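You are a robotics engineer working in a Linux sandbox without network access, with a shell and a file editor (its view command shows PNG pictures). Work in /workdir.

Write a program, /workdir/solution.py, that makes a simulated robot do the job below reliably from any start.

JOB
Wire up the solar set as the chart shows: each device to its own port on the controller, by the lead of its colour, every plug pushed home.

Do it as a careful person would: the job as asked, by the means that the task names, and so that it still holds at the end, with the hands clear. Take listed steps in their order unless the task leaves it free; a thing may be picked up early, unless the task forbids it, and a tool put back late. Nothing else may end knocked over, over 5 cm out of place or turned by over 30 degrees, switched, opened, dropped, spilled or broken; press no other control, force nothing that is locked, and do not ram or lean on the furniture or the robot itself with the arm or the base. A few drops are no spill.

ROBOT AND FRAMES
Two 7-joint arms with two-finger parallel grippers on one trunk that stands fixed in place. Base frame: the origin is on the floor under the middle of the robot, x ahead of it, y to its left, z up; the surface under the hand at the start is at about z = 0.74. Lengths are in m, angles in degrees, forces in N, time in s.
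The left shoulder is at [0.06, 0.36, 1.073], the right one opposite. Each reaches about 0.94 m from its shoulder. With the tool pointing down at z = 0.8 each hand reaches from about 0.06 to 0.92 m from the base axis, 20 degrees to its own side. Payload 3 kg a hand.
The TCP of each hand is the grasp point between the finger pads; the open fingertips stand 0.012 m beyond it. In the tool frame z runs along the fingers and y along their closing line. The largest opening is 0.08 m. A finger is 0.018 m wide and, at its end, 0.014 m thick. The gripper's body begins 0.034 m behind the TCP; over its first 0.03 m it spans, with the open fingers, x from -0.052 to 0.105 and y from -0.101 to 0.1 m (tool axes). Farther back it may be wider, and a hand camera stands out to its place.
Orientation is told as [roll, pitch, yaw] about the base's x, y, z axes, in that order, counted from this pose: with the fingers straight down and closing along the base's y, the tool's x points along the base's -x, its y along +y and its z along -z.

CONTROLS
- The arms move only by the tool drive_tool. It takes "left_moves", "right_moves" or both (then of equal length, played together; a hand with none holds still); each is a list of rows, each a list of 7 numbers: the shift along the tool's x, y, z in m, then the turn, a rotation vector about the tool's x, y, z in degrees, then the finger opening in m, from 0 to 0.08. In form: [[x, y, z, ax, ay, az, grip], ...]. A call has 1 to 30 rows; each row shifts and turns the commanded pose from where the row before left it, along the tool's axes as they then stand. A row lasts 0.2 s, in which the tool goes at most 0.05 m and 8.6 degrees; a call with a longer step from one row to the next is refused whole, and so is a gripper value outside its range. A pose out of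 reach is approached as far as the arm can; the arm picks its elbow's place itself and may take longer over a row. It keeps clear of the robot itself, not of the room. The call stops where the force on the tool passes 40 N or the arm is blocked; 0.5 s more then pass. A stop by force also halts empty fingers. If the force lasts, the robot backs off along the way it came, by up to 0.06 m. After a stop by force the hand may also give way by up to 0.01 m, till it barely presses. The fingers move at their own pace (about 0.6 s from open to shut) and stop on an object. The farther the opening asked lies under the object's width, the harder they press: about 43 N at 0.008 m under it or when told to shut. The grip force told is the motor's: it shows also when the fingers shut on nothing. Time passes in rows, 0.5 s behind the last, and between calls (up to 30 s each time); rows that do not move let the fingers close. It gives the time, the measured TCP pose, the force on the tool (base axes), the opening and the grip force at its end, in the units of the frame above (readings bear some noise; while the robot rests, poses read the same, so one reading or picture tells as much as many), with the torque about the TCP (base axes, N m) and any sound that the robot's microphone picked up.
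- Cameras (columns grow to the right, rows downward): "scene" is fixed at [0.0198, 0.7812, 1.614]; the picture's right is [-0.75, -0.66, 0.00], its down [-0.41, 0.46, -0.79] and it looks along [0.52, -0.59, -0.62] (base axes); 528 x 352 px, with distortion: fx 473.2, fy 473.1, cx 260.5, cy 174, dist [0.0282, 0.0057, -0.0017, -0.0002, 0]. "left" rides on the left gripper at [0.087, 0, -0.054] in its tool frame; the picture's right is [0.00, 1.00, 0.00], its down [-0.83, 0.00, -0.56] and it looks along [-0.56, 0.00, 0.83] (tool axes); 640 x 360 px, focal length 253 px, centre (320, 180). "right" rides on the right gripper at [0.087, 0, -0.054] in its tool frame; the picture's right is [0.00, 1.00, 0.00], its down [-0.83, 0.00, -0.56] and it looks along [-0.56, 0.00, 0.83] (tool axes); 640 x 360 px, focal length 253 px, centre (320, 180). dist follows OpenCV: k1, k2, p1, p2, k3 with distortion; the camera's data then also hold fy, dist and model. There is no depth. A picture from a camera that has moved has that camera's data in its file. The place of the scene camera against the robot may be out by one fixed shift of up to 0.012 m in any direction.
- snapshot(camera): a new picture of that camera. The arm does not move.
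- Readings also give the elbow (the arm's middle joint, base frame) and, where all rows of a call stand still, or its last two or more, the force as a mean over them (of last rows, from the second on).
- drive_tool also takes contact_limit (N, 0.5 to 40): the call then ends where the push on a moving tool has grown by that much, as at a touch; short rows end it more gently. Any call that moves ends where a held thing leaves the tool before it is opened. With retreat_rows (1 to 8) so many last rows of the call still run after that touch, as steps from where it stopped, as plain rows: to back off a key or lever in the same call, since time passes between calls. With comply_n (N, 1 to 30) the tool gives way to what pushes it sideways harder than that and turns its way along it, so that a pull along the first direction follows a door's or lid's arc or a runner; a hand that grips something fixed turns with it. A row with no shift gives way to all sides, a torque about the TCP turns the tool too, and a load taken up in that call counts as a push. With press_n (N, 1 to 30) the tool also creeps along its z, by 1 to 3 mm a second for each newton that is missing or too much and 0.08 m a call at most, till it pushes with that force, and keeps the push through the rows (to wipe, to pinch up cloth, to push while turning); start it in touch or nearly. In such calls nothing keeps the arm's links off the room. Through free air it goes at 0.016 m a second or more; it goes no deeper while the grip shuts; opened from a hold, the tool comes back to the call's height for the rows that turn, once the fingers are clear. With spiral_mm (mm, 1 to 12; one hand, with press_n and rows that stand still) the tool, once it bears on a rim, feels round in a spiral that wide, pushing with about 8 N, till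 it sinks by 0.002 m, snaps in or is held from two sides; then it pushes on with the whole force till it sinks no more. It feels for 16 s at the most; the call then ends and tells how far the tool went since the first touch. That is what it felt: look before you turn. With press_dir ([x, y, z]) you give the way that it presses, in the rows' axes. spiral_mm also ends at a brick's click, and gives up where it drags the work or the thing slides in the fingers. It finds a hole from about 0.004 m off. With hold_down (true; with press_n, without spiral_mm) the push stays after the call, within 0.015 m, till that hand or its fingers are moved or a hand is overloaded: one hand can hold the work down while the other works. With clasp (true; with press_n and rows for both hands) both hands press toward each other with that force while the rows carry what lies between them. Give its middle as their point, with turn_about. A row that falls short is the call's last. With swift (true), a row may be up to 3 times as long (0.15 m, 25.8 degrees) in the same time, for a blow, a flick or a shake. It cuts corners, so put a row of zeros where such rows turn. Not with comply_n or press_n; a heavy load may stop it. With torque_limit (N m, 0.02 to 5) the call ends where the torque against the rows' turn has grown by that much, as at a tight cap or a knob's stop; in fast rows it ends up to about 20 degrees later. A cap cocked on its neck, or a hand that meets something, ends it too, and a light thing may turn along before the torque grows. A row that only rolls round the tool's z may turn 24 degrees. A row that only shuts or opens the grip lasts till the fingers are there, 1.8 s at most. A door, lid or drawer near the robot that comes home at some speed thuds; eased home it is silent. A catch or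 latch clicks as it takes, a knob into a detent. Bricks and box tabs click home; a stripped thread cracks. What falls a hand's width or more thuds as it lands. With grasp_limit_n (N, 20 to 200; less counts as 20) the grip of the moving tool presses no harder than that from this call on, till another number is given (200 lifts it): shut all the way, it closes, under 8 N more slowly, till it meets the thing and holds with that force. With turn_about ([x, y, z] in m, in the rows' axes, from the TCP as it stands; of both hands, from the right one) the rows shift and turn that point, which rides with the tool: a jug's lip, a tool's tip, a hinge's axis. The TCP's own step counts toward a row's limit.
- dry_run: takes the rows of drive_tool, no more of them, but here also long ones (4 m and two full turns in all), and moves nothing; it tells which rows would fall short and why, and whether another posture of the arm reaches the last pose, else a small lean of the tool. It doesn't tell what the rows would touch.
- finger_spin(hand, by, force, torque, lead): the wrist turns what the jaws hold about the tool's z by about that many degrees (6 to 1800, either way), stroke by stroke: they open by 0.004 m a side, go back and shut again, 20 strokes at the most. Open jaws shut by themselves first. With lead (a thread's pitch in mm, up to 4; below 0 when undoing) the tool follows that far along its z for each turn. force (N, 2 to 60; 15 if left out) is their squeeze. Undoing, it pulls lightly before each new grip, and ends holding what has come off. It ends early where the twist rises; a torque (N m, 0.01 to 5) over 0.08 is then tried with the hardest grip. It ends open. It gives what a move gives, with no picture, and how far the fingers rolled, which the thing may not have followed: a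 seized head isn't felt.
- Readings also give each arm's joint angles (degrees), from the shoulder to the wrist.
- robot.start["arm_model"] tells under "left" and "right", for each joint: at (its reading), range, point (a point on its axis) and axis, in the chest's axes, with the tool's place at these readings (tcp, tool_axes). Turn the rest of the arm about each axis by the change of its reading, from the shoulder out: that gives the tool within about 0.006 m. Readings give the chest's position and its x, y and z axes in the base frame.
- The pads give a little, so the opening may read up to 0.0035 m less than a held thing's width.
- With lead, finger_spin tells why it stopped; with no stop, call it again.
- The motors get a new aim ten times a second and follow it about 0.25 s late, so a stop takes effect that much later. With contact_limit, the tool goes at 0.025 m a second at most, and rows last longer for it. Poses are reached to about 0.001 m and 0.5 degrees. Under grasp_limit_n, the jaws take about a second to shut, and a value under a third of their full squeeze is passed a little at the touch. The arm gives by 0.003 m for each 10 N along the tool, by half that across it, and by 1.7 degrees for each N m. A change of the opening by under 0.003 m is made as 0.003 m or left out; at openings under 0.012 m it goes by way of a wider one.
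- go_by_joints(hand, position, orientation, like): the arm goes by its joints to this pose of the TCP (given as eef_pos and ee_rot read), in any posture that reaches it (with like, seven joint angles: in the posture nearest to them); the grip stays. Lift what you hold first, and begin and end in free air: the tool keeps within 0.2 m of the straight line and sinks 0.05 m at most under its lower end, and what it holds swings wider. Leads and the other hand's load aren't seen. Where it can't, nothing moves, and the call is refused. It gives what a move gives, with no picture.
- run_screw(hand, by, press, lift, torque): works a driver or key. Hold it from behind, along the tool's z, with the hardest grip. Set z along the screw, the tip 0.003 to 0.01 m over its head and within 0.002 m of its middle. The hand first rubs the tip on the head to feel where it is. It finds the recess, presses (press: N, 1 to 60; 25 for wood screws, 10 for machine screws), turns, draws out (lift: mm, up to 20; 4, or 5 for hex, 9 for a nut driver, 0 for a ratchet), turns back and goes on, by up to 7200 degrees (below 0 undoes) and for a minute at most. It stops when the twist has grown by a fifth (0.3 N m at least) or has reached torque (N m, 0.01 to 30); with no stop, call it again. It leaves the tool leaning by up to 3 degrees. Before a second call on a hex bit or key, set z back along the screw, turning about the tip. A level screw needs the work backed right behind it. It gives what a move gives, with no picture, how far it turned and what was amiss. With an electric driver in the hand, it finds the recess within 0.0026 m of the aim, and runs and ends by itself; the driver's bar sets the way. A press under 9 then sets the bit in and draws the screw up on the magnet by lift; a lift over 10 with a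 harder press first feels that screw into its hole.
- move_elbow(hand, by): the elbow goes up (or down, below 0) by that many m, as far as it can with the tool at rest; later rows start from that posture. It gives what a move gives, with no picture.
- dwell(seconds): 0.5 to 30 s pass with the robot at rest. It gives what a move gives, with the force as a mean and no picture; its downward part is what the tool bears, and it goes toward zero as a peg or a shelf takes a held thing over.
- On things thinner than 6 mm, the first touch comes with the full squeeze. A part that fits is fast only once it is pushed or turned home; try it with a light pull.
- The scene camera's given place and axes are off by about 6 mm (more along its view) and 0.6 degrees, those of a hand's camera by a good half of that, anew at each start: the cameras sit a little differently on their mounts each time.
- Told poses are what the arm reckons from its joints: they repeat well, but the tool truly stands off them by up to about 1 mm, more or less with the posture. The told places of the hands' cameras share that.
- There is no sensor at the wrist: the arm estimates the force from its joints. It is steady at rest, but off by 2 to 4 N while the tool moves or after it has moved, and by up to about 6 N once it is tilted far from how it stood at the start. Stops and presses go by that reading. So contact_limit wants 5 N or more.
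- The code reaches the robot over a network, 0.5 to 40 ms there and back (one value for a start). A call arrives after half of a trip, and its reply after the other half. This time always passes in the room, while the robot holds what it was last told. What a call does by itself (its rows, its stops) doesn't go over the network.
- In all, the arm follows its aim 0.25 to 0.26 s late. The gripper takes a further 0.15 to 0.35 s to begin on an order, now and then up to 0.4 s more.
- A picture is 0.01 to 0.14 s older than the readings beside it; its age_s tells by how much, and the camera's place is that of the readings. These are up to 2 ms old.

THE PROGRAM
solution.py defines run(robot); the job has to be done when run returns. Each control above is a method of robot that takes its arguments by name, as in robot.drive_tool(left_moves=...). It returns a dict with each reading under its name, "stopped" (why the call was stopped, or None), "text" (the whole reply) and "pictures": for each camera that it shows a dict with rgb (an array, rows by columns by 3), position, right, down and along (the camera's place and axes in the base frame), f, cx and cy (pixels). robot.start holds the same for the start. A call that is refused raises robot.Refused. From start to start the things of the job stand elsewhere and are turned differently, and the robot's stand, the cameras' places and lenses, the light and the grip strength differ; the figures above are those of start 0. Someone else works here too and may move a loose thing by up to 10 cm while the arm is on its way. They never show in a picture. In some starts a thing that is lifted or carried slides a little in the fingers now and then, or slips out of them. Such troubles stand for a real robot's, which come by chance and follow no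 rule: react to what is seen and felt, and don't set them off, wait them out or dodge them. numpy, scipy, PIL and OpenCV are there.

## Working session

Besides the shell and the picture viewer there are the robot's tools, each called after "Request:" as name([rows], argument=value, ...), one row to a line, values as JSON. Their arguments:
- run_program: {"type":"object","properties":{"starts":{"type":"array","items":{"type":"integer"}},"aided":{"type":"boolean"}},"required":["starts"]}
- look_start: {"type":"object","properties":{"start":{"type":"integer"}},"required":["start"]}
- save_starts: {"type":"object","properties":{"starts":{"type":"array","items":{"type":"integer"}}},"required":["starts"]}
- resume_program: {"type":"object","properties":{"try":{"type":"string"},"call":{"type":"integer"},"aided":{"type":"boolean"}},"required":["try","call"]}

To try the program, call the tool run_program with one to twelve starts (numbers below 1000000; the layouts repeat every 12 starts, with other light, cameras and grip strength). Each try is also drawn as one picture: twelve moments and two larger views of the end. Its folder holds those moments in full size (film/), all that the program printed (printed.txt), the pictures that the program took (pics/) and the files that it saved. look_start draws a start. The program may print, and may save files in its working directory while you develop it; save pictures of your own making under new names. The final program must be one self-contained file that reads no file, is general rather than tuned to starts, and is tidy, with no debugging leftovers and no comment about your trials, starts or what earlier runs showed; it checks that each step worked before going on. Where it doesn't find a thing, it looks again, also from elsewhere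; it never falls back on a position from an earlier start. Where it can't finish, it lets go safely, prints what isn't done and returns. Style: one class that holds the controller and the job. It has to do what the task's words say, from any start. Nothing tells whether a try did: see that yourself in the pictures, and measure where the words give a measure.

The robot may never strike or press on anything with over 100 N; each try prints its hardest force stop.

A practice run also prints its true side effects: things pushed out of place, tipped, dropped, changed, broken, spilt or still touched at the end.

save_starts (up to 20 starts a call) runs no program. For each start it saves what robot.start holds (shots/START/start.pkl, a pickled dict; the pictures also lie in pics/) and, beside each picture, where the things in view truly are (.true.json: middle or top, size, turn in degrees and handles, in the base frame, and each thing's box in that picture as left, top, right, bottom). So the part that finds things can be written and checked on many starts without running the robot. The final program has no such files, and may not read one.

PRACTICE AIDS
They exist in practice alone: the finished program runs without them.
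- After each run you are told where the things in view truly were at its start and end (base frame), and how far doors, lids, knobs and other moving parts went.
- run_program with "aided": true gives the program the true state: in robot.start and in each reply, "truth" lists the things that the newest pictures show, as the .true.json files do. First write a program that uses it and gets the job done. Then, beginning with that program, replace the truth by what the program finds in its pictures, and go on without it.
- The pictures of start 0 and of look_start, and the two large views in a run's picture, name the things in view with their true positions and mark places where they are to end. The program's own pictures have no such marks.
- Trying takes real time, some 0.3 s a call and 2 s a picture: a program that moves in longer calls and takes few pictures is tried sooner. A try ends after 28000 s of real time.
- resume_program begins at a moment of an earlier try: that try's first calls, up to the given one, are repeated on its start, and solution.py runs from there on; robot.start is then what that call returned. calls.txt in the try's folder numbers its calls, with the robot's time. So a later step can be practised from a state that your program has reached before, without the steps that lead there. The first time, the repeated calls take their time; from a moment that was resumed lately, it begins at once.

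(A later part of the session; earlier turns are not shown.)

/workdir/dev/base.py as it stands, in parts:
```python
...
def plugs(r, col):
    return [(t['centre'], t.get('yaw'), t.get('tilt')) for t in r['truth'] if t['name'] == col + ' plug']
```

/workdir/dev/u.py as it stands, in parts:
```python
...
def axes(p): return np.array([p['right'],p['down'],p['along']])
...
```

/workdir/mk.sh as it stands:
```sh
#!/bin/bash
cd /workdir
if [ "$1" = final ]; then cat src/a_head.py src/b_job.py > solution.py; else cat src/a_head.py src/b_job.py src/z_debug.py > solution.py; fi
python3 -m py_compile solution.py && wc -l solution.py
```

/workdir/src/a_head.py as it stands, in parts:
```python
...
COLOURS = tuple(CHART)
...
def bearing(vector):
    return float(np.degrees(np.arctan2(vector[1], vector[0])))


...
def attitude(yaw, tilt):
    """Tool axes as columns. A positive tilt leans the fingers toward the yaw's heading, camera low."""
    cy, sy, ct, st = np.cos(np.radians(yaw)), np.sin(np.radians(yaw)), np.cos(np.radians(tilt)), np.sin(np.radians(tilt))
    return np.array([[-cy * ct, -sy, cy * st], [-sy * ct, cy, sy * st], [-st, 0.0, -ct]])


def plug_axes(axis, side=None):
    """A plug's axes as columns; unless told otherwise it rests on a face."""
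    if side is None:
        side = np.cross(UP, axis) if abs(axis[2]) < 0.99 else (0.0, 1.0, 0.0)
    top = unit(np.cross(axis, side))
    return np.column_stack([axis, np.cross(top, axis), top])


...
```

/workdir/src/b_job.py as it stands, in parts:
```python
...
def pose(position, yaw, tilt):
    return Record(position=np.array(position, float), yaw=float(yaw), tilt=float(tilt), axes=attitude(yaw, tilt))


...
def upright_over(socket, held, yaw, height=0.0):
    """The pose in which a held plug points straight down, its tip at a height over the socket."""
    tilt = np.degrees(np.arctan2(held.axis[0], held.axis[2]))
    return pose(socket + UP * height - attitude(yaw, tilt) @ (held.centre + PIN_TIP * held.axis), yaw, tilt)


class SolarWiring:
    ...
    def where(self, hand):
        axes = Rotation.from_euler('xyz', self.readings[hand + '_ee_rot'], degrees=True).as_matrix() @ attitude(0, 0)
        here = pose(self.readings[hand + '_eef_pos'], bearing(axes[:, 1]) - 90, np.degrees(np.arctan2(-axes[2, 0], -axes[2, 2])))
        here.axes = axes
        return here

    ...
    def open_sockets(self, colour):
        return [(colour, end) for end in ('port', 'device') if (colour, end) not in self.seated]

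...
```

```bash
cd /workdir && cat src/a_head.py
```

```text
"""Wires up the solar set: five leads, each from its device to that device's port on the controller."""
import itertools
from types import SimpleNamespace as Record

import cv2
import numpy as np
from scipy import ndimage
from scipy.optimize import least_squares
from scipy.sparse.csgraph import shortest_path
from scipy.spatial.distance import cdist
from scipy.spatial.transform import Rotation

# The chart, row by row. The controller's ports bear the same names from left to right.
CHART = {'red': 'battery', 'yellow': 'panel', 'blue': 'pump', 'white': 'lamp', 'green': 'radio'}
COLOURS = tuple(CHART)
ORDER = ('white', 'green', 'blue', 'red', 'yellow')     # so that no lead comes to lie over a socket still to be used
HANDS = ('left', 'right')
SIDE = {'left': 1, 'right': -1}
UP = np.array([0.0, 0.0, 1.0])

# The set. Boxes are (x0, x1, y0, y1, z1) from a device's socket, with the lead colours found on them.
PORT_PITCH, PORT_HEIGHT = 0.044, 0.0365
CONTROLLER = (-0.048, 0.048, -0.111, 0.111, 0.0)
DEVICES = {
    'panel': [((-0.028, 0.068, -0.038, 0.038, 0.0), 'white'), ((0.085, 0.2, -0.09, 0.09, 0.18), 'white blue')],
    'battery': [((-0.028, 0.118, -0.049, 0.049, 0.0), 'white'), ((0.08, 0.118, -0.04, 0.04, 0.02), 'white red')],
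    'lamp': [((-0.028, 0.098, -0.043, 0.043, 0.0), 'white'), ((0.035, 0.09, -0.027, 0.027, 0.075), 'white')],
    'radio': [((-0.028, 0.098, -0.05, 0.05, 0.0), 'white yellow red'), ((0.06, 0.09, -0.045, -0.02, 0.015), 'white')],
    'pump': [((-0.028, 0.118, -0.041, 0.041, 0.0), 'white blue'), ((0.04, 0.13, -0.05, 0.05, 0.055), 'white blue yellow')]}
BENCH = (-0.2, 0.135, -0.48, 0.465)     # the free table top around the controller: x0, x1, y0, y1
SURROUNDINGS = [(0.28, 0.6, -0.6, 0.9, 0.4), (-0.9, 0.6, -0.8, -0.53, 0.315), (-0.2, 0.3, 0.465, 0.9, 0.028)]
WOOD = np.array([174.0, 140.0, 92.0])

# A plug, from the middle of its body; its first axis points to the pin.
HALF_WIDTH, HALF_LENGTH, PIN_TIP, TAIL, CABLE_RADIUS = 0.007, 0.015, 0.024, 0.028, 0.002
PLUG_BODY = np.array(list(itertools.product((-HALF_LENGTH, HALF_LENGTH), *[(-HALF_WIDTH, HALF_WIDTH)] * 2)))
PLUG_TAIL = np.array([(x, y * half, z * half) for x, half in ((-TAIL, 0.0022), (-0.012, 0.0042)) for y in (-1, 1) for z in (-1, 1)])
LYING_SLACK = (0.01, 0.01, 1e-5, 1e-3, 1e-3, 0.4)

# The hand in its tool frame, as boxes (x0, x1, y0, y1, z0, z1); a finger's y counts from its pad.
CAMERA = np.array([0.087, 0.0, -0.054])
GAZE = np.array([-0.563, 0.0, 0.826])
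FINGER = np.array([(-0.009, 0.009, 0.0, 0.014, -0.006, 0.012), (-0.01, 0.01, 0.0, 0.02, -0.02, -0.006),
                   (-0.0105, 0.0105, 0.0, 0.027, -0.036, -0.02)])
PALM = np.array([(-0.019, 0.019, -0.092, 0.092, -0.05, -0.034), (-0.026, 0.026, -0.102, 0.102, -0.075, -0.045),
                 (-0.033, 0.033, -0.102, 0.102, -0.125, -0.07), (-0.054, -0.03, -0.016, 0.016, -0.085, -0.044),
                 (0.073, 0.093, -0.014, 0.014, -0.08, -0.046), (0.09, 0.101, -0.014, 0.014, -0.08, -0.056),
                 (0.1, 0.11, -0.014, 0.014, -0.08, -0.064), (0.02, 0.1, -0.014, 0.014, -0.1, -0.065),
                 (-0.055, 0.055, -0.055, 0.055, -0.28, -0.125)])
HAND_ENDS = np.array([(0.0, 0.0, 0.0), (0.0, 0.085, -0.06), (0.0, -0.085, -0.06), (0.09, 0.0, -0.07)])

# An arm: balls around its elbow, forearm, wrist and flange, and the joint angles in which it works freely.
ARM_RADII = np.array([0.125, 0.105, 0.08, 0.06])
FREE_RANGE = np.array([(-164, 164), (-99, 99), (-164, 164), (32, 174), (-164, 164), (-20, 179), (-209, 119)])
POSTURES = np.array([(20 - swivel, 40, swivel, 105, bend, 45, roll)
                     for swivel in (-60, -30, 0, 30, 60) for bend in (-45, 45) for roll in (-160, -45, 70)], float)


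# ---------------------------------------------------------------------------------------------- geometry

def unit(vector):
    return np.asarray(vector, float) / np.linalg.norm(vector, axis=-1, keepdims=True)


def bearing(vector):
    return float(np.degrees(np.arctan2(vector[1], vector[0])))


def heading(degrees):
    return np.array([np.cos(np.radians(degrees)), np.sin(np.radians(degrees)), 0.0])


def wrapped(degrees, middle=0.0):
    return (degrees - middle + 180.0) % 360.0 - 180.0 + middle


def attitude(yaw, tilt):
    """Tool axes as columns. A positive tilt leans the fingers toward the yaw's heading, camera low."""
    cy, sy, ct, st = np.cos(np.radians(yaw)), np.sin(np.radians(yaw)), np.cos(np.radians(tilt)), np.sin(np.radians(tilt))
    return np.array([[-cy * ct, -sy, cy * st], [-sy * ct, cy, sy * st], [-st, 0.0, -ct]])


def plug_axes(axis, side=None):
    """A plug's axes as columns; unless told otherwise it rests on a face."""
    if side is None:
        side = np.cross(UP, axis) if abs(axis[2]) < 0.99 else (0.0, 1.0, 0.0)
    top = unit(np.cross(axis, side))
    return np.column_stack([axis, np.cross(top, axis), top])


def corners(box):
    return np.array(list(itertools.product(box[0:2], box[2:4], box[4:6])))


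def box_distance(points, boxes):
    """Signed distance from each point to the nearest of the boxes."""
    out = np.maximum(boxes[:, 0::2] - points[..., None, :], points[..., None, :] - boxes[:, 1::2])
    return (np.linalg.norm(np.maximum(out, 0.0), axis=-1) + np.minimum(out.max(-1), 0.0)).min(-1)


def finger_boxes(inner, outer):
    """The room both fingers take while the opening goes from inner to outer."""
    one = FINGER + np.array([0, 0, inner / 2, outer / 2, 0, 0])
    return np.vstack([one, one[:, [0, 1, 3, 2, 4, 5]] * [1, 1, -1, -1, 1, 1]])


def edge_points(boxes, spacing=0.012):
    """Points along the edges of boxes."""
    points = []
    for box in boxes:
        for k in range(3):
            spans = [box[0:2], box[2:4], box[4:6]]
            spans[k] = np.linspace(*spans[k], int(np.ptp(spans[k]) / spacing) + 2)
            points += itertools.product(*spans)
    return np.unique(np.array(points), axis=0)


def arm_chain(model, joints):
    """For rows of joint angles: the joints' pivots and axes, the TCP and the tool's axes."""
    turn, shift = np.tile(np.eye(3), (len(joints), 1, 1)), np.asarray(model['chest'])
    pivots, axes = [], []
    for point, axis, angle in zip(model['point'], model['axis'], np.radians(joints - model['at']).T):
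        pivots.append(turn @ point + shift)
        axes.append(turn @ axis)
        turn = turn @ Rotation.from_rotvec(np.outer(angle, axis)).as_matrix()
        shift = pivots[-1] - turn @ point
    return Record(pivots=np.stack(pivots, 1), axes=np.stack(axes, 1), tcp=turn @ model['tcp'] + shift, tool=turn @ model['tool_axes'].T)


def steer(model, joints, goal, rounds):
    """Takes rows of joint angles toward a pose by the least joint travel, as the arm does by itself."""
    for _ in range(rounds):
        arm = arm_chain(model, joints)
        error = np.hstack([goal.position - arm.tcp, 0.3 * Rotation.from_matrix(goal.axes @ arm.tool.transpose(0, 2, 1)).as_rotvec()])
        slopes = np.concatenate([np.cross(arm.axes, arm.tcp[:, None] - arm.pivots), 0.3 * arm.axes], 2)
        step = np.degrees(slopes @ np.linalg.solve(slopes.transpose(0, 2, 1) @ slopes + 1e-4 * np.eye(6), error[..., None]))[..., 0]
        joints = np.clip(joints + step / np.maximum(np.abs(step).max(1, keepdims=True) / 25, 1), *model['range'].T)
    return joints


def cheapest(options, surcharge, count, limit=1000):
    """The few cheapest options, once a surcharge that is slow to work out is added to their costs."""
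    best = []
    for option in sorted(options, key=lambda each: each.cost)[:limit]:
        if option.cost == np.inf or (len(best) == count and option.cost > best[-1].cost):
            break
        option.cost += surcharge(option)
        if option.cost < np.inf:
            best = sorted(best + [option], key=lambda each: each.cost)[:count]
    return best


# ---------------------------------------------------------------------------------------------- pictures

def project(view, points):
    local = (np.asarray(points) - view.position) @ view.axes.T
    return view.centre + view.f * local[..., :2] / np.maximum(local[..., 2:], 0.01)


def rays(view, pixels):
    flat = (np.asarray(pixels) - view.centre) / view.f
    return unit(np.concatenate([flat, np.ones_like(flat[..., :1])], -1) @ view.axes)


def sample(view, image, points, outside=0.0):
    """The values of one of the view's images where a grid of points appears."""
    pixels = project(view, points).astype(np.float32)
    return cv2.remap(image, pixels[..., 0], pixels[..., 1], cv2.INTER_LINEAR, borderValue=(outside,) * 4)


def level_grid(x0, x1, y0, y1, z, step):
    return np.stack(np.broadcast_arrays(np.arange(x0, x1, step)[:, None], np.arange(y0, y1, step), z), -1)


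def remount(view, mount):
    """Moves a view's camera from its told place by the error of its mount (shift and turn, camera axes)."""
    view.position = view.told_position + mount[:3] @ view.told_axes
    view.axes = Rotation.from_rotvec(mount[3:]).as_matrix() @ view.told_axes
    return view


def paint(view, image, points, value, rim=2):
    """Fills the outline of a convex solid in one of the view's images."""
    if ((points - view.position) @ view.axes[2]).max() > 0.02:
        hull = cv2.convexHull(np.round(project(view, points)).astype(np.int32))
        cv2.fillConvexPoly(image, hull, value)
        cv2.polylines(image, [hull], True, value, 2 * rim)


def outline_distance(view, points, pixels):
    """How many pixels each pixel lies outside the outline of a convex solid."""
    seen = project(view, points)
    hull = seen[cv2.convexHull(seen.astype(np.float32), returnPoints=False)[:, 0]]
    edges = np.roll(hull, -1, 0) - hull
    normals = unit(np.column_stack([edges[:, 1], -edges[:, 0]]))
    return (pixels @ normals.T - (hull * normals).sum(1)).max(1)


def colour_shares(rgb, on_wood):
    """For each lead colour, how much each pixel of a white-balanced picture is of it, from 0 to 1."""
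    r, g, b = cv2.split(rgb)
    least, most = cv2.min(cv2.min(r, g), b), cv2.max(cv2.max(r, g), b)

    def ramp(value, low, high):
        return np.clip((value - low) / (high - low), 0.0, 1.0).astype(np.float32)

    def away_from(share):       # wood blends with green into yellow and with blue into grey
        return 1 - ramp(cv2.dilate(share, np.ones((3, 3))), 0.0, 0.4)

    blueness = np.minimum(b - r, 2 * (b - g)) / (b + 30)
    green = ramp(np.minimum(g - r, 1.4 * (g - b)) / (g + 30), 0.04, 0.26)
    return {'red': ramp((r - g - 1.2 * np.abs(g - b)) / (r + 45), 0.1, 0.34), 'green': green,
            'blue': ramp(blueness + 0.12 * on_wood, 0.17, 0.38),
            'yellow': ramp((g - b - 1.4 * np.abs(r - g)) / (g + 20), 0.13, 0.32) * away_from(green),
            'white': ramp(least / (most + 1), 0.72, 0.86) * ramp(least, 105, 155) * away_from(ramp(blueness, 0.18, 0.4))}


def ring_score(grey):
    """How much a top view at 1 mm a pixel looks like a socket's ring and hole around each pixel."""
    grey = cv2.GaussianBlur(grey, (0, 0), 0.8)
    slope = (cv2.Sobel(grey, -1, 1, 0) + 1j * cv2.Sobel(grey, -1, 0, 1)) / 8
    slope /= np.sqrt(np.abs(slope) ** 2 + 2.25)
    offset = np.arange(-15, 16) + 1j * np.arange(-15, 16)[:, None]
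    score = 1.0
    for radius, fold in ((12.0, 2), (3.5, 1)):
        band = np.exp(-0.5 * ((np.abs(offset) - radius) / 0.8) ** 2)
        kernel, field = band / band.sum() * np.exp(1j * fold * np.angle(offset)), slope ** fold
        score = score * np.clip(cv2.filter2D(field.real.astype(np.float32), -1, kernel.real)
                                + cv2.filter2D(field.imag.astype(np.float32), -1, kernel.imag), 0, 1)
    return np.sqrt(score)


def ring_map(view, grid):
    grey = view.rgb.min(2)
    return ring_score(sample(view, grey, grid)) * sample(view, np.ones_like(grey), grid)


def find_rings(view, centre):
    """The pixels at which a view shows sockets, on low tops and on tall ones."""
    found = []
    for height in (-0.004, 0.029):
        grid = level_grid(centre[0] - 0.06, centre[0] + 0.22, centre[1] - 0.45, centre[1] + 0.45, centre[2] + height, 0.001)
        score = ring_map(view, grid)
        peaks = (score == cv2.dilate(score, np.ones((15, 15)))) & (score > 0.7)
        for i, j in np.argwhere(peaks[1:-1, 1:-1]) + 1:
            shift = [(a - c) / (2 * a - 4 * b + 2 * c - 1e-9) for a, b, c in (score[i - 1:i + 2, j], score[i, j - 1:j + 2])]
            found.append((score[i, j], project(view, grid[i, j] + 0.001 * np.array(shift + [0]))))
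    rings = []
    for _, pixel in sorted(found, key=lambda peak: -peak[0]):
        if all(np.linalg.norm(pixel - other) > 5 for other in rings):
            rings.append(pixel)
    return rings


def adjust_bundle(views, centre):
    """The sockets seen in several views, and with them the mount error of each hand's camera."""
    sights = [(k, pixel) for k, view in enumerate(views) for pixel in view.rings]
    owner, pixels = np.array([k for k, _ in sights]), np.array([pixel for _, pixel in sights])
    origins = np.array([views[k].position for k in owner])
    ways = np.array([rays(views[k], pixel) for k, pixel in sights])
    heights = centre[2] + np.arange(-0.022, 0.048, 0.002)
    hits = origins + ways * ((heights[:, None] - origins[:, 2]) / ways[:, 2])[..., None]
    near = np.exp(-0.5 * (np.linalg.norm(hits[:, :, None] - hits[:, None], axis=-1) / 0.007) ** 2)
    label, points = np.full(len(sights), -1), []
    while len(points) < 2 * len(CHART):
        free = label < 0
        support = (near * free).sum(2) * free
        level, seed = np.unravel_index(support.argmax(), support.shape)
        if support[level, seed] < 2.2:
            break
        members = free & (near[level, seed] > 0.03)
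        label[members] = len(points)
        points.append(hits[level, members].mean(0))

    def misfit(x):
        errors = [x[:12] / np.tile([0.004] * 3 + [0.006] * 3, 2)]
        for k, view in enumerate(views):
            remount(view, x[:12].reshape(2, 6)[HANDS.index(view.hand)])
            used = (owner == k) & (label >= 0)
            errors.append(2 * (project(view, x[12:].reshape(-1, 3)[label[used]]) - pixels[used]).ravel())
        return np.concatenate(errors)

    x = least_squares(misfit, np.r_[np.zeros(12), np.ravel(points)], loss='soft_l1', x_scale=0.003).x
    return dict(zip(HANDS, x[:12].reshape(2, 6))), x[12:].reshape(-1, 3)


def known(view, colour, height):
    """Where a view would show something of this colour at this height, and nothing else of it."""
    return (view.cover < height) & ~view.lookalike[colour]


def fit_plug(views, colour, centre, axes, slack):
    """Moves a plug until its outline fits the views. slack: how far it may shift along and turn about its axes."""
    slack = np.asarray(slack, float)
    plug = Record(colour=colour, centre=centre, axes=axes, fill=0.0, spill=1.0, tail=0.0, views=0)

    def placed(x):
        turned = axes @ Rotation.from_rotvec(x[3:6] * slack[3:]).as_matrix()
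        return centre + axes @ (x[:3] * slack[:3]), turned

    def distances(view, pixels, middle, turned):
        return [outline_distance(view, middle + part @ turned.T, pixels) for part in (PLUG_BODY, PLUG_TAIL)]

    def misfit(x):
        errors, pose = [x], placed(x)
        for view, pixels, shares, _ in patches:
            outside = np.minimum(*distances(view, pixels, *pose)) - 0.6 * x[6]
            errors.append(0.5 - 0.5 * np.tanh(outside / 1.3) - shares)
        return np.concatenate(errors)

    x = np.zeros(7)
    for _ in range(2):
        patches, (middle, turned) = [], placed(x)
        for view in views:
            scale = view.f / max((middle - view.position) @ view.axes[2], 0.05)
            reach = np.arange(-int(0.045 * scale), int(0.045 * scale) + 1)
            pixels = np.stack(np.meshgrid(reach, reach), -1).reshape(-1, 2) + np.round(project(view, middle)).astype(int)
            body, tail = distances(view, pixels, middle, turned)
            use = ((pixels >= 0) & (pixels < view.rgb.shape[1::-1])).all(1)
            use[use] = known(view, colour, middle[2])[pixels[use, 1], pixels[use, 0]]
            if (body < 0).any() and use[body < 0].mean() > 0.6:
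                use &= (body < 0.007 * scale) | (tail < 0)
                patches.append((view, pixels[use], view.shares[colour][pixels[use, 1], pixels[use, 0]], scale))
        if not patches:
            return plug
        x = least_squares(misfit, x, max_nfev=15, ftol=1e-3).x
    plug.centre, plug.axes = placed(x)
    marks = []
    for view, pixels, shares, scale in patches:
        body, tail = distances(view, pixels, plug.centre, plug.axes)
        zones = (body < -0.001 * scale, (body > 0.002 * scale) & (tail > 0.002 * scale), (tail < 0) & (body > 0.002 * scale))
        marks.append([(shares[zone].sum() + 0.5) / (zone.sum() + 1) for zone in zones])
    plug.fill, plug.spill, plug.tail = np.mean(marks, 0)
    plug.views = len(patches)
    return plug


def agreed_share(views, colour, grid):
    """The least share of a colour that the views show on a level grid, and how many of them see each point."""
    least, count = np.ones(grid.shape[:2], np.float32), np.zeros(grid.shape[:2], int)
    for view in views:
        seen = sample(view, known(view, colour, grid[0, 0, 2]).astype(np.float32), grid) > 0.5
        least = np.where(seen, np.minimum(least, sample(view, view.shares[colour], grid)), least)
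        count += seen
    return least * (count > 0), count


def find_plugs(views, colour, area, heights):
    """The loose plugs of a colour over an area, the clearest first."""
    step, seeds = 0.002, []
    disc = cv2.getStructuringElement(cv2.MORPH_ELLIPSE, (7, 7)).astype(np.float32)
    for level, height in enumerate(heights):
        grid = level_grid(*area, height, step)
        share, count = agreed_share(views, colour, grid)
        core = cv2.filter2D(share * (count > (level > 0)), -1, disc / disc.sum())
        blobs, number = ndimage.label(core > 0.62)
        for k in range(1, number + 1):
            blob = blobs == k
            peak = np.unravel_index((cv2.GaussianBlur(core * blob, (0, 0), 3.0) * blob).argmax(), blob.shape)
            seeds.append((core[blob].sum() * 0.8 ** level, grid[peak]))
    plugs, tried = [], []
    for _, seed in sorted(seeds, key=lambda entry: -entry[0]):
        if len(tried) >= 6 or any(np.linalg.norm((seed - other) * [1, 1, 0.4]) < 0.014 for other in tried):
            continue
        tried.append(seed)
        ways = np.array([heading(angle) for angle in range(0, 360, 10)])
        spokes = agreed_share(views, colour, seed + ways[:, None] * np.arange(0.008, 0.03, 0.002)[:, None])[0].mean(1)
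        axis = ways[(spokes + np.roll(spokes, 18) + 0.5 * np.roll(spokes, 1) + 0.5 * np.roll(spokes, -1)).argmax()]
        fits = [fit_plug(views, colour, seed, plug_axes(sign * axis), (0.01, 0.01, 0.003, 0.02, 0.1, 0.5)) for sign in (1, -1)]
        plug = max(fits, key=lambda fit: fit.fill - fit.spill + 0.5 * fit.tail)
        if plug.fill > 0.7 and plug.spill < 0.35 and all(np.linalg.norm((plug.centre - other.centre) * [1, 1, 0.4]) > 0.012 for other in plugs):
            if plug.centre[2] < heights[0] + 0.0045 and abs(plug.axes[2, 0]) < 0.17:
                level = plug_axes(heading(bearing(plug.axes[:, 0])))
                plug = fit_plug(views, colour, np.r_[plug.centre[:2], heights[0]], level, LYING_SLACK)
            plugs.append(plug)
    return sorted(plugs, key=lambda fit: fit.spill - fit.fill - 0.5 * fit.tail)


def find_cables(views, area, table):
    """For each colour, the points at which all views agree on it: on the table, and in the air above it."""
    bits = 1 << np.arange(len(COLOURS), dtype=np.uint8)
    packed = []
    for view in views:
        shown = sum(bit * (cv2.dilate(view.shares[c], np.ones((3, 3))) > 0.45).astype(np.uint8) for bit, c in zip(bits, COLOURS))
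        plain = sum(bit * (~view.lookalike[c]).astype(np.uint8) for bit, c in zip(bits, COLOURS))
        packed.append((shown, plain, np.zeros_like(shown)))
    clouds = {colour: [] for colour in COLOURS}
    for level, height in enumerate(np.arange(table + 0.003, table + 0.17, 0.004)):
        points = level_grid(*area, height, 0.002 if level == 0 else 0.003).reshape(-1, 3)
        denied, once, twice, fresh = np.zeros((4, len(points)), np.uint8)
        places = []
        for view, (shown, plain, explained) in zip(views, packed):
            pixels = np.round(project(view, points)).astype(int)
            inside = np.clip(pixels, 0, np.array(view.rgb.shape[1::-1]) - 1)
            place = (inside[:, 1], inside[:, 0])
            seen = plain[place] * ((inside == pixels).all(1) & (view.cover[place] < height))
            denied |= seen & ~shown[place]
            twice |= once & seen
            once |= seen
            fresh |= seen & ~explained[place]
            places.append(place)
        present = twice & fresh & ~denied
        for bit, colour in zip(bits, COLOURS):
            clouds[colour].append(points[present & bit > 0])
            for (rows, columns), (_, _, explained) in zip(places, packed) if level == 0 else ():
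                marks = np.zeros_like(explained)
                marks[rows[present & bit > 0], columns[present & bit > 0]] = bit
                explained |= cv2.dilate(marks, np.ones((5, 5)))
    return {colour: thinned(np.vstack(points)) for colour, points in clouds.items()}


def thinned(points, cell=0.005):
    """One point for each occupied cell."""
    _, group, count = np.unique(np.floor(points / cell), axis=0, return_inverse=True, return_counts=True)
    return np.column_stack([np.bincount(group.ravel(), points[:, k], len(count)) for k in range(3)]) / count[:, None]


def trace_cable(views, plug, table, step=0.006):
    """Follows a plug's cable over the table: its points from the plug's tail on."""
    point = np.r_[(plug.centre - TAIL * plug.axes[:, 0])[:2], table + 0.004]
    paths = [(0.0, bearing(-plug.axes[:, 0]), [point])]
    turns = np.arange(-24, 25, 6)
    for _ in range(45):
        ahead = np.array([[path[-1] + step * heading(angle + turn) for turn in turns] for _, angle, path in paths])
        share = agreed_share(views, plug.colour, ahead)[0]
        gains = np.array([score for score, _, _ in paths])[:, None] + share - 0.3 - (turns / 45) ** 2
        paths = [(gains[i, j], paths[i][1] + turns[j], paths[i][2] + [ahead[i, j]])
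                 for i, j in zip(*np.unravel_index(np.argsort(-gains, axis=None)[:40], gains.shape))]
    points = np.array(paths[0][2])
    share = agreed_share(views, plug.colour, points[None])[0][0]
    return points[:np.cumsum(share - 0.2).argmax() + 1]


def covered_lengths(views, plugs, table):
    """For each colour, over how many millimetres it hides the cables of these plugs."""
    lengths = dict.fromkeys(COLOURS, 0.0)
    for plug in plugs:
        run = trace_cable(views, plug, table)
        fine = np.linspace(run, np.vstack([run[1:], run[-1:]]), 6, endpoint=False) + 0.001 * UP
        own = agreed_share(views, plug.colour, fine)[0]
        for colour in COLOURS:
            lengths[colour] += np.clip(agreed_share(views, colour, fine)[0] - own, 0, 1).sum()
    return lengths


def cable_sections(points, start):
    """Clear, fairly level stretches of a cable: where each is, how far from start along the cable, and which way start lies."""
    points = np.vstack([start, points])
    gaps = cdist(points, points)
    lengths = shortest_path(gaps * (1 + (gaps / 0.02) ** 4), directed=False, indices=0)
    sections = []
    for k in np.argsort(lengths)[1:]:
        near = gaps[k] < 0.016
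        if near.sum() > 4 and all(np.linalg.norm(points[k] - other.point) > 0.01 for other in sections):
            middle = points[near].mean(0)
            _, spread, ways = np.linalg.svd(points[near] - middle)
            way = ways[0] * np.sign((points[near] - middle) @ ways[0] @ -lengths[near] or 1.0)
            if spread[0] > 2 * spread[1] and abs(way[2]) < 0.6:
                sections.append(Record(point=middle, length=lengths[k], way=heading(bearing(way))))
    return sections
```

```bash
cd /workdir && cat > src/z_debug.py <<'EOF'


# ======================================================================= practice only
import pickle, time, traceback
np.set_printoptions(precision=4, suppress=True, linewidth=200)
class Tap:
    def __init__(s, robot):
        s.r = robot; s.start = robot.start; s.Refused = robot.Refused; s.n = 0; s.t = 0.0; s.truth = robot.start.get('truth'); s.pics = 0
    def __getattr__(s, name):
        def call(**kw):
            try: r = getattr(s.r, name)(**kw)
            except s.r.Refused as e:
                log('    REFUSED', name, {k: np.round(v, 3).tolist() if not isinstance(v, str) else v for k, v in kw.items() if 'moves' not in k}, str(e)[:260].replace('\n', ' ')); raise
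            s.n += 1; s.t = r.get('t', s.t)
            if name == 'snapshot': s.truth = r.get('truth'); s.pics += 1
            if (r.get('stopped') and kw.get('contact_limit') != 5) or 'heard' in r['text']:
                log('   ', name, {k: v for k, v in kw.items() if k in ('contact_limit', 'press_n', 'hand')}, 'STOP', str(r.get('stopped'))[:110], [l[:90] for l in r['text'].split('\n') if 'heard' in l or 'first touch' in l])
            return r
        return call
def log(*a):
    with open('log.txt', 'a') as f: f.write(f'[{TAP.n} {TAP.t:.0f}s] ' + ' '.join(str(x) for x in a) + '\n')
def mm(v): return np.round(np.asarray(v) * 1000, 1).tolist()
_fit = fit_plug
def fit_plug(*a):
    global LASTFIT
    LASTFIT = _fit(*a); return LASTFIT
LAST = []
class Debug(SolarWiring):
    def rel(s, p): return np.round((np.asarray(p) - np.r_[s.centre[:2], s.table]) * 1000).astype(int).tolist()
    def true(s, colour, near):
        c = [np.array(t['centre']) for t in TAP.truth or [] if t['name'] == colour + ' plug']
        return min(c, key=lambda x: np.linalg.norm(x - near)) if c else None
    def keep(s, tag, views, **extra):
        d = dict(state={k: v for k, v in s.__dict__.items() if k not in ('robot', 'views', 'readings', 'arms')}, truth=TAP.truth, readings={k: v for k, v in s.readings.items() if k not in ('pictures', 'arm_model', 'truth')},
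                 views=[{**{k: v for k, v in w.__dict__.items() if k not in ('shares', 'cover', 'lookalike')}, 'rgb': cv2.imencode('.png', w.rgb.astype(np.uint8))[1]} for w in views], **extra)
        pickle.dump(d, open(f'k{TAP.n:04d}_{tag}.pkl', 'wb'))
    def photograph(s, *h):
        LAST[:] = super().photograph(*h); return list(LAST)
    def move(s, routes, step=0.045, **kw):
        ok = super().move(routes, step, **kw)
        if not ok and kw.get('contact_limit') != 5:
            for h, g in routes.items():
                w = s.where(h); log('   move failed', h, 'off', mm(w.position - g[-1].position), round(w.yaw - g[-1].yaw), round(w.tilt - g[-1].tilt), 'goal', s.rel(g[-1].position) if s.centre is not None else '', round(g[-1].yaw), 'F', s.readings[h + '_wrist_force'], 'q', np.round(s.readings[h + '_joint angles']).astype(int).tolist())
        return ok
    def swing_to(s, h, route, joints=None):
        ok = super().swing_to(h, route, joints)
        if not ok: log('   swing failed', h, route[0].position, round(route[0].yaw), round(route[0].tilt))
        elif joints is not None and np.abs(joints - s.readings[h + '_joint angles']).max() > 15: log('   posture differs', np.round(joints).astype(int).tolist(), np.round(s.readings[h + '_joint angles']).astype(int).tolist())
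        return ok
    def measure_set(s):
        ok = super().measure_set(); log('set', ok, s.centre, {k[0]: s.rel(v) for k, v in s.sockets.items() if k[1] == 'device'}); return ok
    def survey(s, *a, **k):
        before = set(s.seated); super().survey(*a, **k); s.keep('survey', s.views)
        if before - set(s.seated): log('UNSEATED', before - set(s.seated))
        log('SURVEY', ' '.join(f'{c[0]}{s.rel(p.centre)}@{bearing(p.axes[:, 0]):.0f}' for c in COLOURS for p in s.plugs[c]), 'missing', [c for c in COLOURS if len(s.plugs[c]) < len(s.open_sockets(c))])
    def advance(s, colour):
        r = super().advance(colour); log('=>', colour, r); STEPS.append(colour[0] + {True: '+', False: '-', None: '?'}[r] + KIND.pop() if KIND else colour[0] + '?'); return r
    def connect(s, p):
        KIND[:] = ['']; log('CONNECT', p.key, p.hand, s.rel(p.plug.centre), 'style', p.way.style, round(p.way.opening, 3), f'gcost {p.way.cost:.1f} cost {p.cost:.1f} yaw {p.way.pose.yaw:.0f}->{p.goal.yaw:.0f}'); return super().connect(p)
    def transfer(s, p):
        KIND[:] = ['t' if p.way.style else 'c']; log('TRANSFER', p.colour, p.hand, s.rel(p.plug.centre) if p.plug else None, 'style', p.way.style or f'cable {p.way.length:.3f}', 'to', s.rel(p.laid.centre), f'@{bearing(p.laid.axes[:, 0]):.0f} gcost {p.way.cost:.1f} cost {p.cost:.1f}'); return super().transfer(p)
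    def set_fingers(s, h, o):
        w = super().set_fingers(h, o)
        if o == 0: log('   shut', w, s.readings[h + '_finger_force'])
        return w
    def take_plug(s, p):
        r = super().take_plug(p)
        if not r: log('   take failed', f'fill {LASTFIT.fill:.2f} spill {LASTFIT.spill:.2f}', mm(LASTFIT.centre - p.plug.centre)); s.keep('takefail', LAST, plug=p.plug)
        return r
    def points_forward(s, h, colour, held):
        r = super().points_forward(h, colour, held); w = s.where(h); t = s.true(colour, w.position); A = plug_axes(held.axis, (0, 1, 0)); f = LASTFIT
        log('   held', r, mm(held.centre @ A), 'true', None if t is None else mm((t - w.position) @ w.axes @ A), f'fill {f.fill:.2f} spill {f.spill:.2f} open {s.readings[h + "_opening"]}')
        s.keep('held', LAST, colour=colour, held=held, hand=h); return r
    def feel(s, h, goals, limit=SolarWiring.SNAG, step=0.02):
        r = super().feel(h, goals, limit, step)
        if limit == 5: TOUCH.append(s.where(h).position[2])
        return r
    def clear_socket(s, h, over, sweep):
        TOUCH[:] = []; t0 = TAP.t; top = super().clear_socket(h, over, sweep); log('   touches', mm(np.array(TOUCH) - over.position[2]), f'{TAP.t - t0:.0f}s'); TOP[:] = [top, over]; return top
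    def insert(s, h, key, held, yaw):
        t0 = TAP.t; r = super().insert(h, key, held, yaw); w = s.where(h)
        log('   insert', r, 'depth', mm(TOP[0] - w.position[2]), 'off', mm((w.position - upright_over(s.sockets[key], held, yaw).position) @ attitude(yaw, 0) * [-1, 1, -1]), f'{TAP.t - t0:.0f}s', 'F', s.readings[h + '_wrist_force'])
        if not r: s.keep('insertfail', s.photograph(h), key=key, held=held, hand=h)
        return r
STEPS, KIND, TOUCH, TOP = [], [], [], []
_run, SolarWiring = run, Debug
def run(robot):
    global TAP
    TAP = Tap(robot); t = time.time()
    try: _run(TAP)
    except Exception: log(traceback.format_exc()); print(traceback.format_exc()[-600:])
    print(' '.join(STEPS), f'{TAP.t:.0f}s real {time.time() - t:.0f}s')
EOF
./mk.sh; sed -n 1,60p dev/off.py
```

```text
1259 solution.py
import sys,pickle,glob,time; sys.path.insert(0,'/workdir')
import importlib.util
src=open('/workdir/src/a_head.py').read()+open('/workdir/src/b_job.py').read()
exec(compile(src,'job','exec'),globals())
from u import sheet
np.set_printoptions(precision=4, suppress=True, linewidth=200)
def mm(v): return np.round(np.asarray(v) * 1000, 1).tolist()
def rel(s,p): return np.round((np.asarray(p) - np.r_[s.centre[:2], s.table]) * 1000).astype(int).tolist()
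def job_from(f):
    d=pickle.load(open(f,'rb'));st=pickle.load(open('/workdir/shots/0/start.pkl','rb'))
    j=SolarWiring(Record(start=st));j.__dict__.update({k:v for k,v in d['state'].items() if k not in ('palm_points','arms')});j.readings=d['readings']
    j.views=[j.interpret(Record(**{**w,'rgb':cv2.imdecode(w['rgb'],1).astype(np.float32)})) for w in d['views']]
    return j,d
def pic(v): return np.ascontiguousarray(np.clip(v.rgb,0,255).astype(np.uint8)[::-1,::-1,::-1])
BGR=dict(red=(0,0,255),yellow=(0,255,255),blue=(255,80,0),white=(255,255,255),green=(0,255,0))
def topmap(j,res=0.0015):
    x0,y0=j.centre[0]+0.22,j.centre[1]+0.5;im=np.full((int(0.45/res),int(1/res),3),60,np.uint8)
    P=lambda p:(int((y0-p[1])/res),int((x0-p[0])/res))
    for b,_ in j.solids: cv2.rectangle(im,P(b[[0,2]]),P(b[[1,3]]),(120,120,120),1)
    for k,s in j.sockets.items(): cv2.circle(im,P(s),7,BGR[k[0]],-1 if k in j.seated else 1)
    for c,pts in j.cables.items():
        for p in pts[np.argsort(pts[:,2])]: cv2.circle(im,P(p),1,tuple(int(x*(0.5 if p[2]<j.table+0.008 else 1)) for x in BGR[c]),-1)
    for c,ps in j.plugs.items():
        for p in ps: cv2.arrowedLine(im,P(p.centre-0.02*p.axes[:,0]),P(p.centre+0.03*p.axes[:,0]),(255,0,255),1,tipLength=0.3)
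    return im,P
def files(run,tag=''): return sorted(glob.glob(f'/workdir/runs/{run}/k*{tag}*.pkl'))
```

Request:
run_program(starts=[0,3,5,6], aided=true)

```text
start 0: the program ran to its end; ended at 2989 s after 1260 calls; force stops 0; side effects: none; picture: runs/009_start0/film.png
truly, at the start (base frame, m): red lead middle [0.611, 0.204, 0.743]; red plug middle [0.546, 0.066, 0.747], turned 66.0 degrees; red plug middle [0.59, 0.066, 0.747], turned 57.0 degrees; yellow lead middle [0.609, -0.307, 0.743]; yellow plug middle [0.566, -0.17, 0.747], turned 115.0 degrees; yellow plug middle [0.607, -0.155, 0.747], turned 100.0 degrees; blue lead middle [0.758, 0.263, 0.743]; blue plug middle [0.709, 0.131, 0.747], turned 53.0 degrees; blue plug middle [0.749, 0.111, 0.747], turned 70.0 degrees; white lead middle [0.736, -0.378, 0.743]; white plug middle [0.645, -0.259, 0.747], turned 116.0 degrees; white plug middle [0.684, -0.238, 0.747], turned 122.0 degrees; green lead middle [0.567, 0.284, 0.743]; green plug middle [0.553, 0.136, 0.747], turned 98.0 degrees; green plug middle [0.597, 0.138, 0.747], turned 120.0 degrees
truly, at the end (base frame, m): red lead middle [0.771, 0.09, 0.807]; red plug middle [0.675, 0.058, 0.793], turned 166.0 degrees; red plug middle [0.82, 0.15, 0.826], turned 139.0 degrees; yellow lead middle [0.663, -0.136, 0.791]; yellow plug middle [0.676, 0.013, 0.793], turned -4.0 degrees; yellow plug middle [0.616, -0.268, 0.749], turned 53.0 degrees; blue lead middle [0.718, -0.2, 0.805]; blue plug middle [0.662, -0.036, 0.798], turned -135.0 degrees; blue plug middle [0.819, -0.379, 0.783], turned 113.0 degrees; white lead middle [0.806, -0.069, 0.787]; white plug middle [0.676, -0.074, 0.793], turned -18.0 degrees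; white plug middle [0.82, -0.03, 0.784], turned -29.0 degrees; green lead middle [0.72, -0.086, 0.824]; green plug middle [0.675, -0.118, 0.793], turned -72.0 degrees; green plug middle [0.82, -0.209, 0.799], turned -118.0 degrees; bilberry tartlet middle [0.595, 0.55, 0.752], turned -90.0 degrees
Not done: yellow lead at the controller, yellow lead at the panel, blue lead at the controller, green lead at the controller, green lead at the radio
w+ w+ b+c b+ b+t b+ r+ r+t r+ g+ g+t g-t g? g+t g-c g-c y+ y- y-c y- y+t y- g+ g+ y+t b-c b-c b- b-c g-c g-c g-c g-c b- b-c b-c b- y- y- y- 2989s real 5091s

start 3: the program ran to its end; ended at 3154 s after 1305 calls; force stops 1, the hardest at 45 N; side effects: none; picture: runs/009_start3/film.png
truly, at the start (base frame, m): red lead middle [0.688, 0.279, 0.743]; red plug middle [0.623, 0.141, 0.747], turned 72.0 degrees; red plug middle [0.666, 0.135, 0.747], turned -107.0 degrees; yellow lead middle [0.547, -0.308, 0.743]; yellow plug middle [0.515, -0.162, 0.747], turned 95.0 degrees; yellow plug middle [0.559, -0.159, 0.747], turned 81.0 degrees; blue lead middle [0.738, 0.31, 0.744]; blue plug middle [0.71, 0.162, 0.747], turned -18.0 degrees; blue plug middle [0.753, 0.162, 0.747], turned 11.0 degrees; white lead middle [0.632, -0.344, 0.743]; white plug middle [0.653, -0.195, 0.747], turned 71.0 degrees; white plug middle [0.695, -0.208, 0.747], turned 77.0 degrees; green lead middle [0.539, 0.266, 0.743]; green plug middle [0.528, 0.117, 0.747], turned 92.0 degrees; green plug middle [0.572, 0.12, 0.747], turned 97.0 degrees; lingonberry tartlet middle [0.675, 0.48, 0.752], turned -43.0 degrees
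truly, at the end (base frame, m): red lead middle [0.653, 0.189, 0.746]; red plug middle [0.594, 0.221, 0.767], turned -106.0 degrees; red plug middle [0.6, 0.22, 0.747], turned -32.0 degrees; yellow lead middle [0.684, 0.362, 0.768]; yellow plug middle [0.773, 0.386, 0.749], turned 45.0 degrees; yellow plug middle [0.818, 0.32, 0.793], turned 160.0 degrees; blue lead middle [0.749, -0.19, 0.804]; blue plug middle [0.675, -0.031, 0.792], turned 178.0 degrees; blue plug middle [0.82, -0.38, 0.782], turned -153.0 degrees; white lead middle [0.81, -0.078, 0.792]; white plug middle [0.82, -0.03, 0.784], turned 60.0 degrees; white plug middle [0.675, -0.074, 0.793], turned -21.0 degrees; green lead middle [0.735, -0.169, 0.792]; green plug middle [0.675, -0.118, 0.792], turned -44.0 degrees; green plug middle [0.82, -0.211, 0.799], turned -24.0 degrees; bilberry tartlet middle [0.595, 0.55, 0.752], turned -90.0 degrees
Not done: red lead at the controller, red lead at the battery, yellow lead at the controller
w+ w+t w+ g+ g-c g- g+ g+c g- g-t b+ b+t b+ r+ r- r-t r+ r+c r+ r-c r-c y+ y+t y- y-t y-t y-t y+t y+ g- g+ g+t g+t g+c g+t g+ r- r+t y-c y-c 3154s real 4950s

start 5: the program ran to its end; ended at 3049 s after 1348 calls; force stops 1, the hardest at 57 N; side effects: green lead a on the floor; green lead b on the floor; picture: runs/009_start5/film.png
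truly, at the start (base frame, m): red lead middle [0.604, 0.085, 0.743]; red plug middle [0.524, -0.043, 0.747], turned 82.0 degrees; red plug middle [0.568, -0.04, 0.747], turned 109.0 degrees; yellow lead middle [0.532, -0.38, 0.743]; yellow plug middle [0.533, -0.23, 0.747], turned 82.0 degrees; yellow plug middle [0.576, -0.237, 0.747], turned 68.0 degrees; blue lead middle [0.69, 0.249, 0.743]; blue plug middle [0.64, 0.107, 0.747], turned 86.0 degrees; blue plug middle [0.683, 0.099, 0.747], turned 55.0 degrees; white lead middle [0.696, -0.446, 0.743]; white plug middle [0.706, -0.297, 0.747], turned 76.0 degrees; white plug middle [0.749, -0.306, 0.747], turned 81.0 degrees; green lead middle [0.58, 0.242, 0.743]; green plug middle [0.527, 0.103, 0.747], turned 75.0 degrees; green plug middle [0.569, 0.093, 0.747], turned 87.0 degrees; lingonberry tartlet middle [0.675, 0.38, 0.752], turned -43.0 degrees
truly, at the end (base frame, m): red lead middle [0.757, 0.031, 0.801]; red plug middle [0.82, 0.05, 0.827], turned -165.0 degrees; red plug middle [0.675, -0.042, 0.792], turned -121.0 degrees; yellow lead middle [0.7, -0.211, 0.809]; yellow plug middle [0.675, -0.086, 0.792], turned -90.0 degrees; yellow plug middle [0.56, -0.238, 0.747], turned -4.0 degrees; blue lead middle [0.758, -0.303, 0.813]; blue plug middle [0.82, -0.48, 0.782], turned -129.0 degrees; blue plug middle [0.676, -0.131, 0.795], turned 35.0 degrees; white lead middle [0.742, -0.19, 0.804]; white plug middle [0.674, -0.175, 0.796], turned 4.0 degrees; white plug middle [0.82, -0.13, 0.784], turned -61.0 degrees; green lead middle [0.435, -0.454, 0.017]; green plug middle [0.599, -0.324, 0.008], turned -143.0 degrees; bilberry tartlet middle [0.595, 0.45, 0.752], turned -90.0 degrees
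Not done: yellow lead at the controller, yellow lead at the panel, blue lead at the controller, green lead at the controller, green lead at the radio
w+ w+ g+ g-t g+t g- g+c g? g? r+ r+t r- r+ b+ b- b- b+t b- b+ b+t b+ y+ y-t y+ y-c y-c y-c g? b-c r-c r-c r+t r+ b-t b-c b-c b-t g? g? g? 3049s real 5224s

start 6: the program ran to its end; ended at 3258 s after 1343 calls; force stops 0; side effects: none; picture: runs/009_start6/film.png
truly, at the start (base frame, m): red lead middle [0.428, 0.055, 0.737]; red plug middle [0.496, -0.078, 0.747], turned -107.0 degrees; red plug middle [0.532, -0.052, 0.747], turned -148.0 degrees; yellow lead middle [0.552, -0.359, 0.743]; yellow plug middle [0.472, -0.24, 0.747], turned 133.0 degrees; yellow plug middle [0.507, -0.213, 0.747], turned 118.0 degrees; blue lead middle [0.679, 0.235, 0.743]; blue plug middle [0.642, 0.089, 0.747], turned 71.0 degrees; blue plug middle [0.686, 0.084, 0.747], turned 60.0 degrees; white lead middle [0.633, -0.501, 0.743]; white plug middle [0.606, -0.353, 0.747], turned 91.0 degrees; white plug middle [0.65, -0.352, 0.747], turned 92.0 degrees; green lead middle [0.453, 0.18, 0.742]; green plug middle [0.506, 0.04, 0.747], turned -166.0 degrees; green plug middle [0.544, 0.062, 0.747], turned -164.0 degrees; lingonberry tartlet middle [0.625, 0.38, 0.752], turned -43.0 degrees
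truly, at the end (base frame, m): red lead middle [0.72, 0.007, 0.8]; red plug middle [0.625, -0.042, 0.793], turned 158.0 degrees; red plug middle [0.77, 0.05, 0.826], turned 160.0 degrees; yellow lead middle [0.684, 0.071, 0.789]; yellow plug middle [0.648, -0.068, 0.783], turned -133.0 degrees; yellow plug middle [0.769, 0.22, 0.789], turned -42.0 degrees; blue lead middle [0.731, -0.284, 0.822]; blue plug middle [0.77, -0.48, 0.782], turned 76.0 degrees; blue plug middle [0.624, -0.13, 0.793], turned -22.0 degrees; white lead middle [0.763, -0.184, 0.807]; white plug middle [0.77, -0.13, 0.784], turned 61.0 degrees; white plug middle [0.625, -0.175, 0.793], turned -16.0 degrees; green lead middle [0.744, -0.227, 0.797]; green plug middle [0.625, -0.218, 0.793], turned -132.0 degrees; green plug middle [0.77, -0.31, 0.798], turned 160.0 degrees; bilberry tartlet middle [0.545, 0.45, 0.752], turned -90.0 degrees
Not done: yellow lead at the controller, blue lead at the pump
w+ w+ g+ g+t g+ b+ b+t b+ r+ r+t r+ y+ y- y+c b- b- b- b+t b+ b-c y? y? y+ y+ b-c y-c y-c y- y-c y-c b-t b-t b+t b- y-c y-c y-c y-c b+ b-c 3258s real 5389s
```

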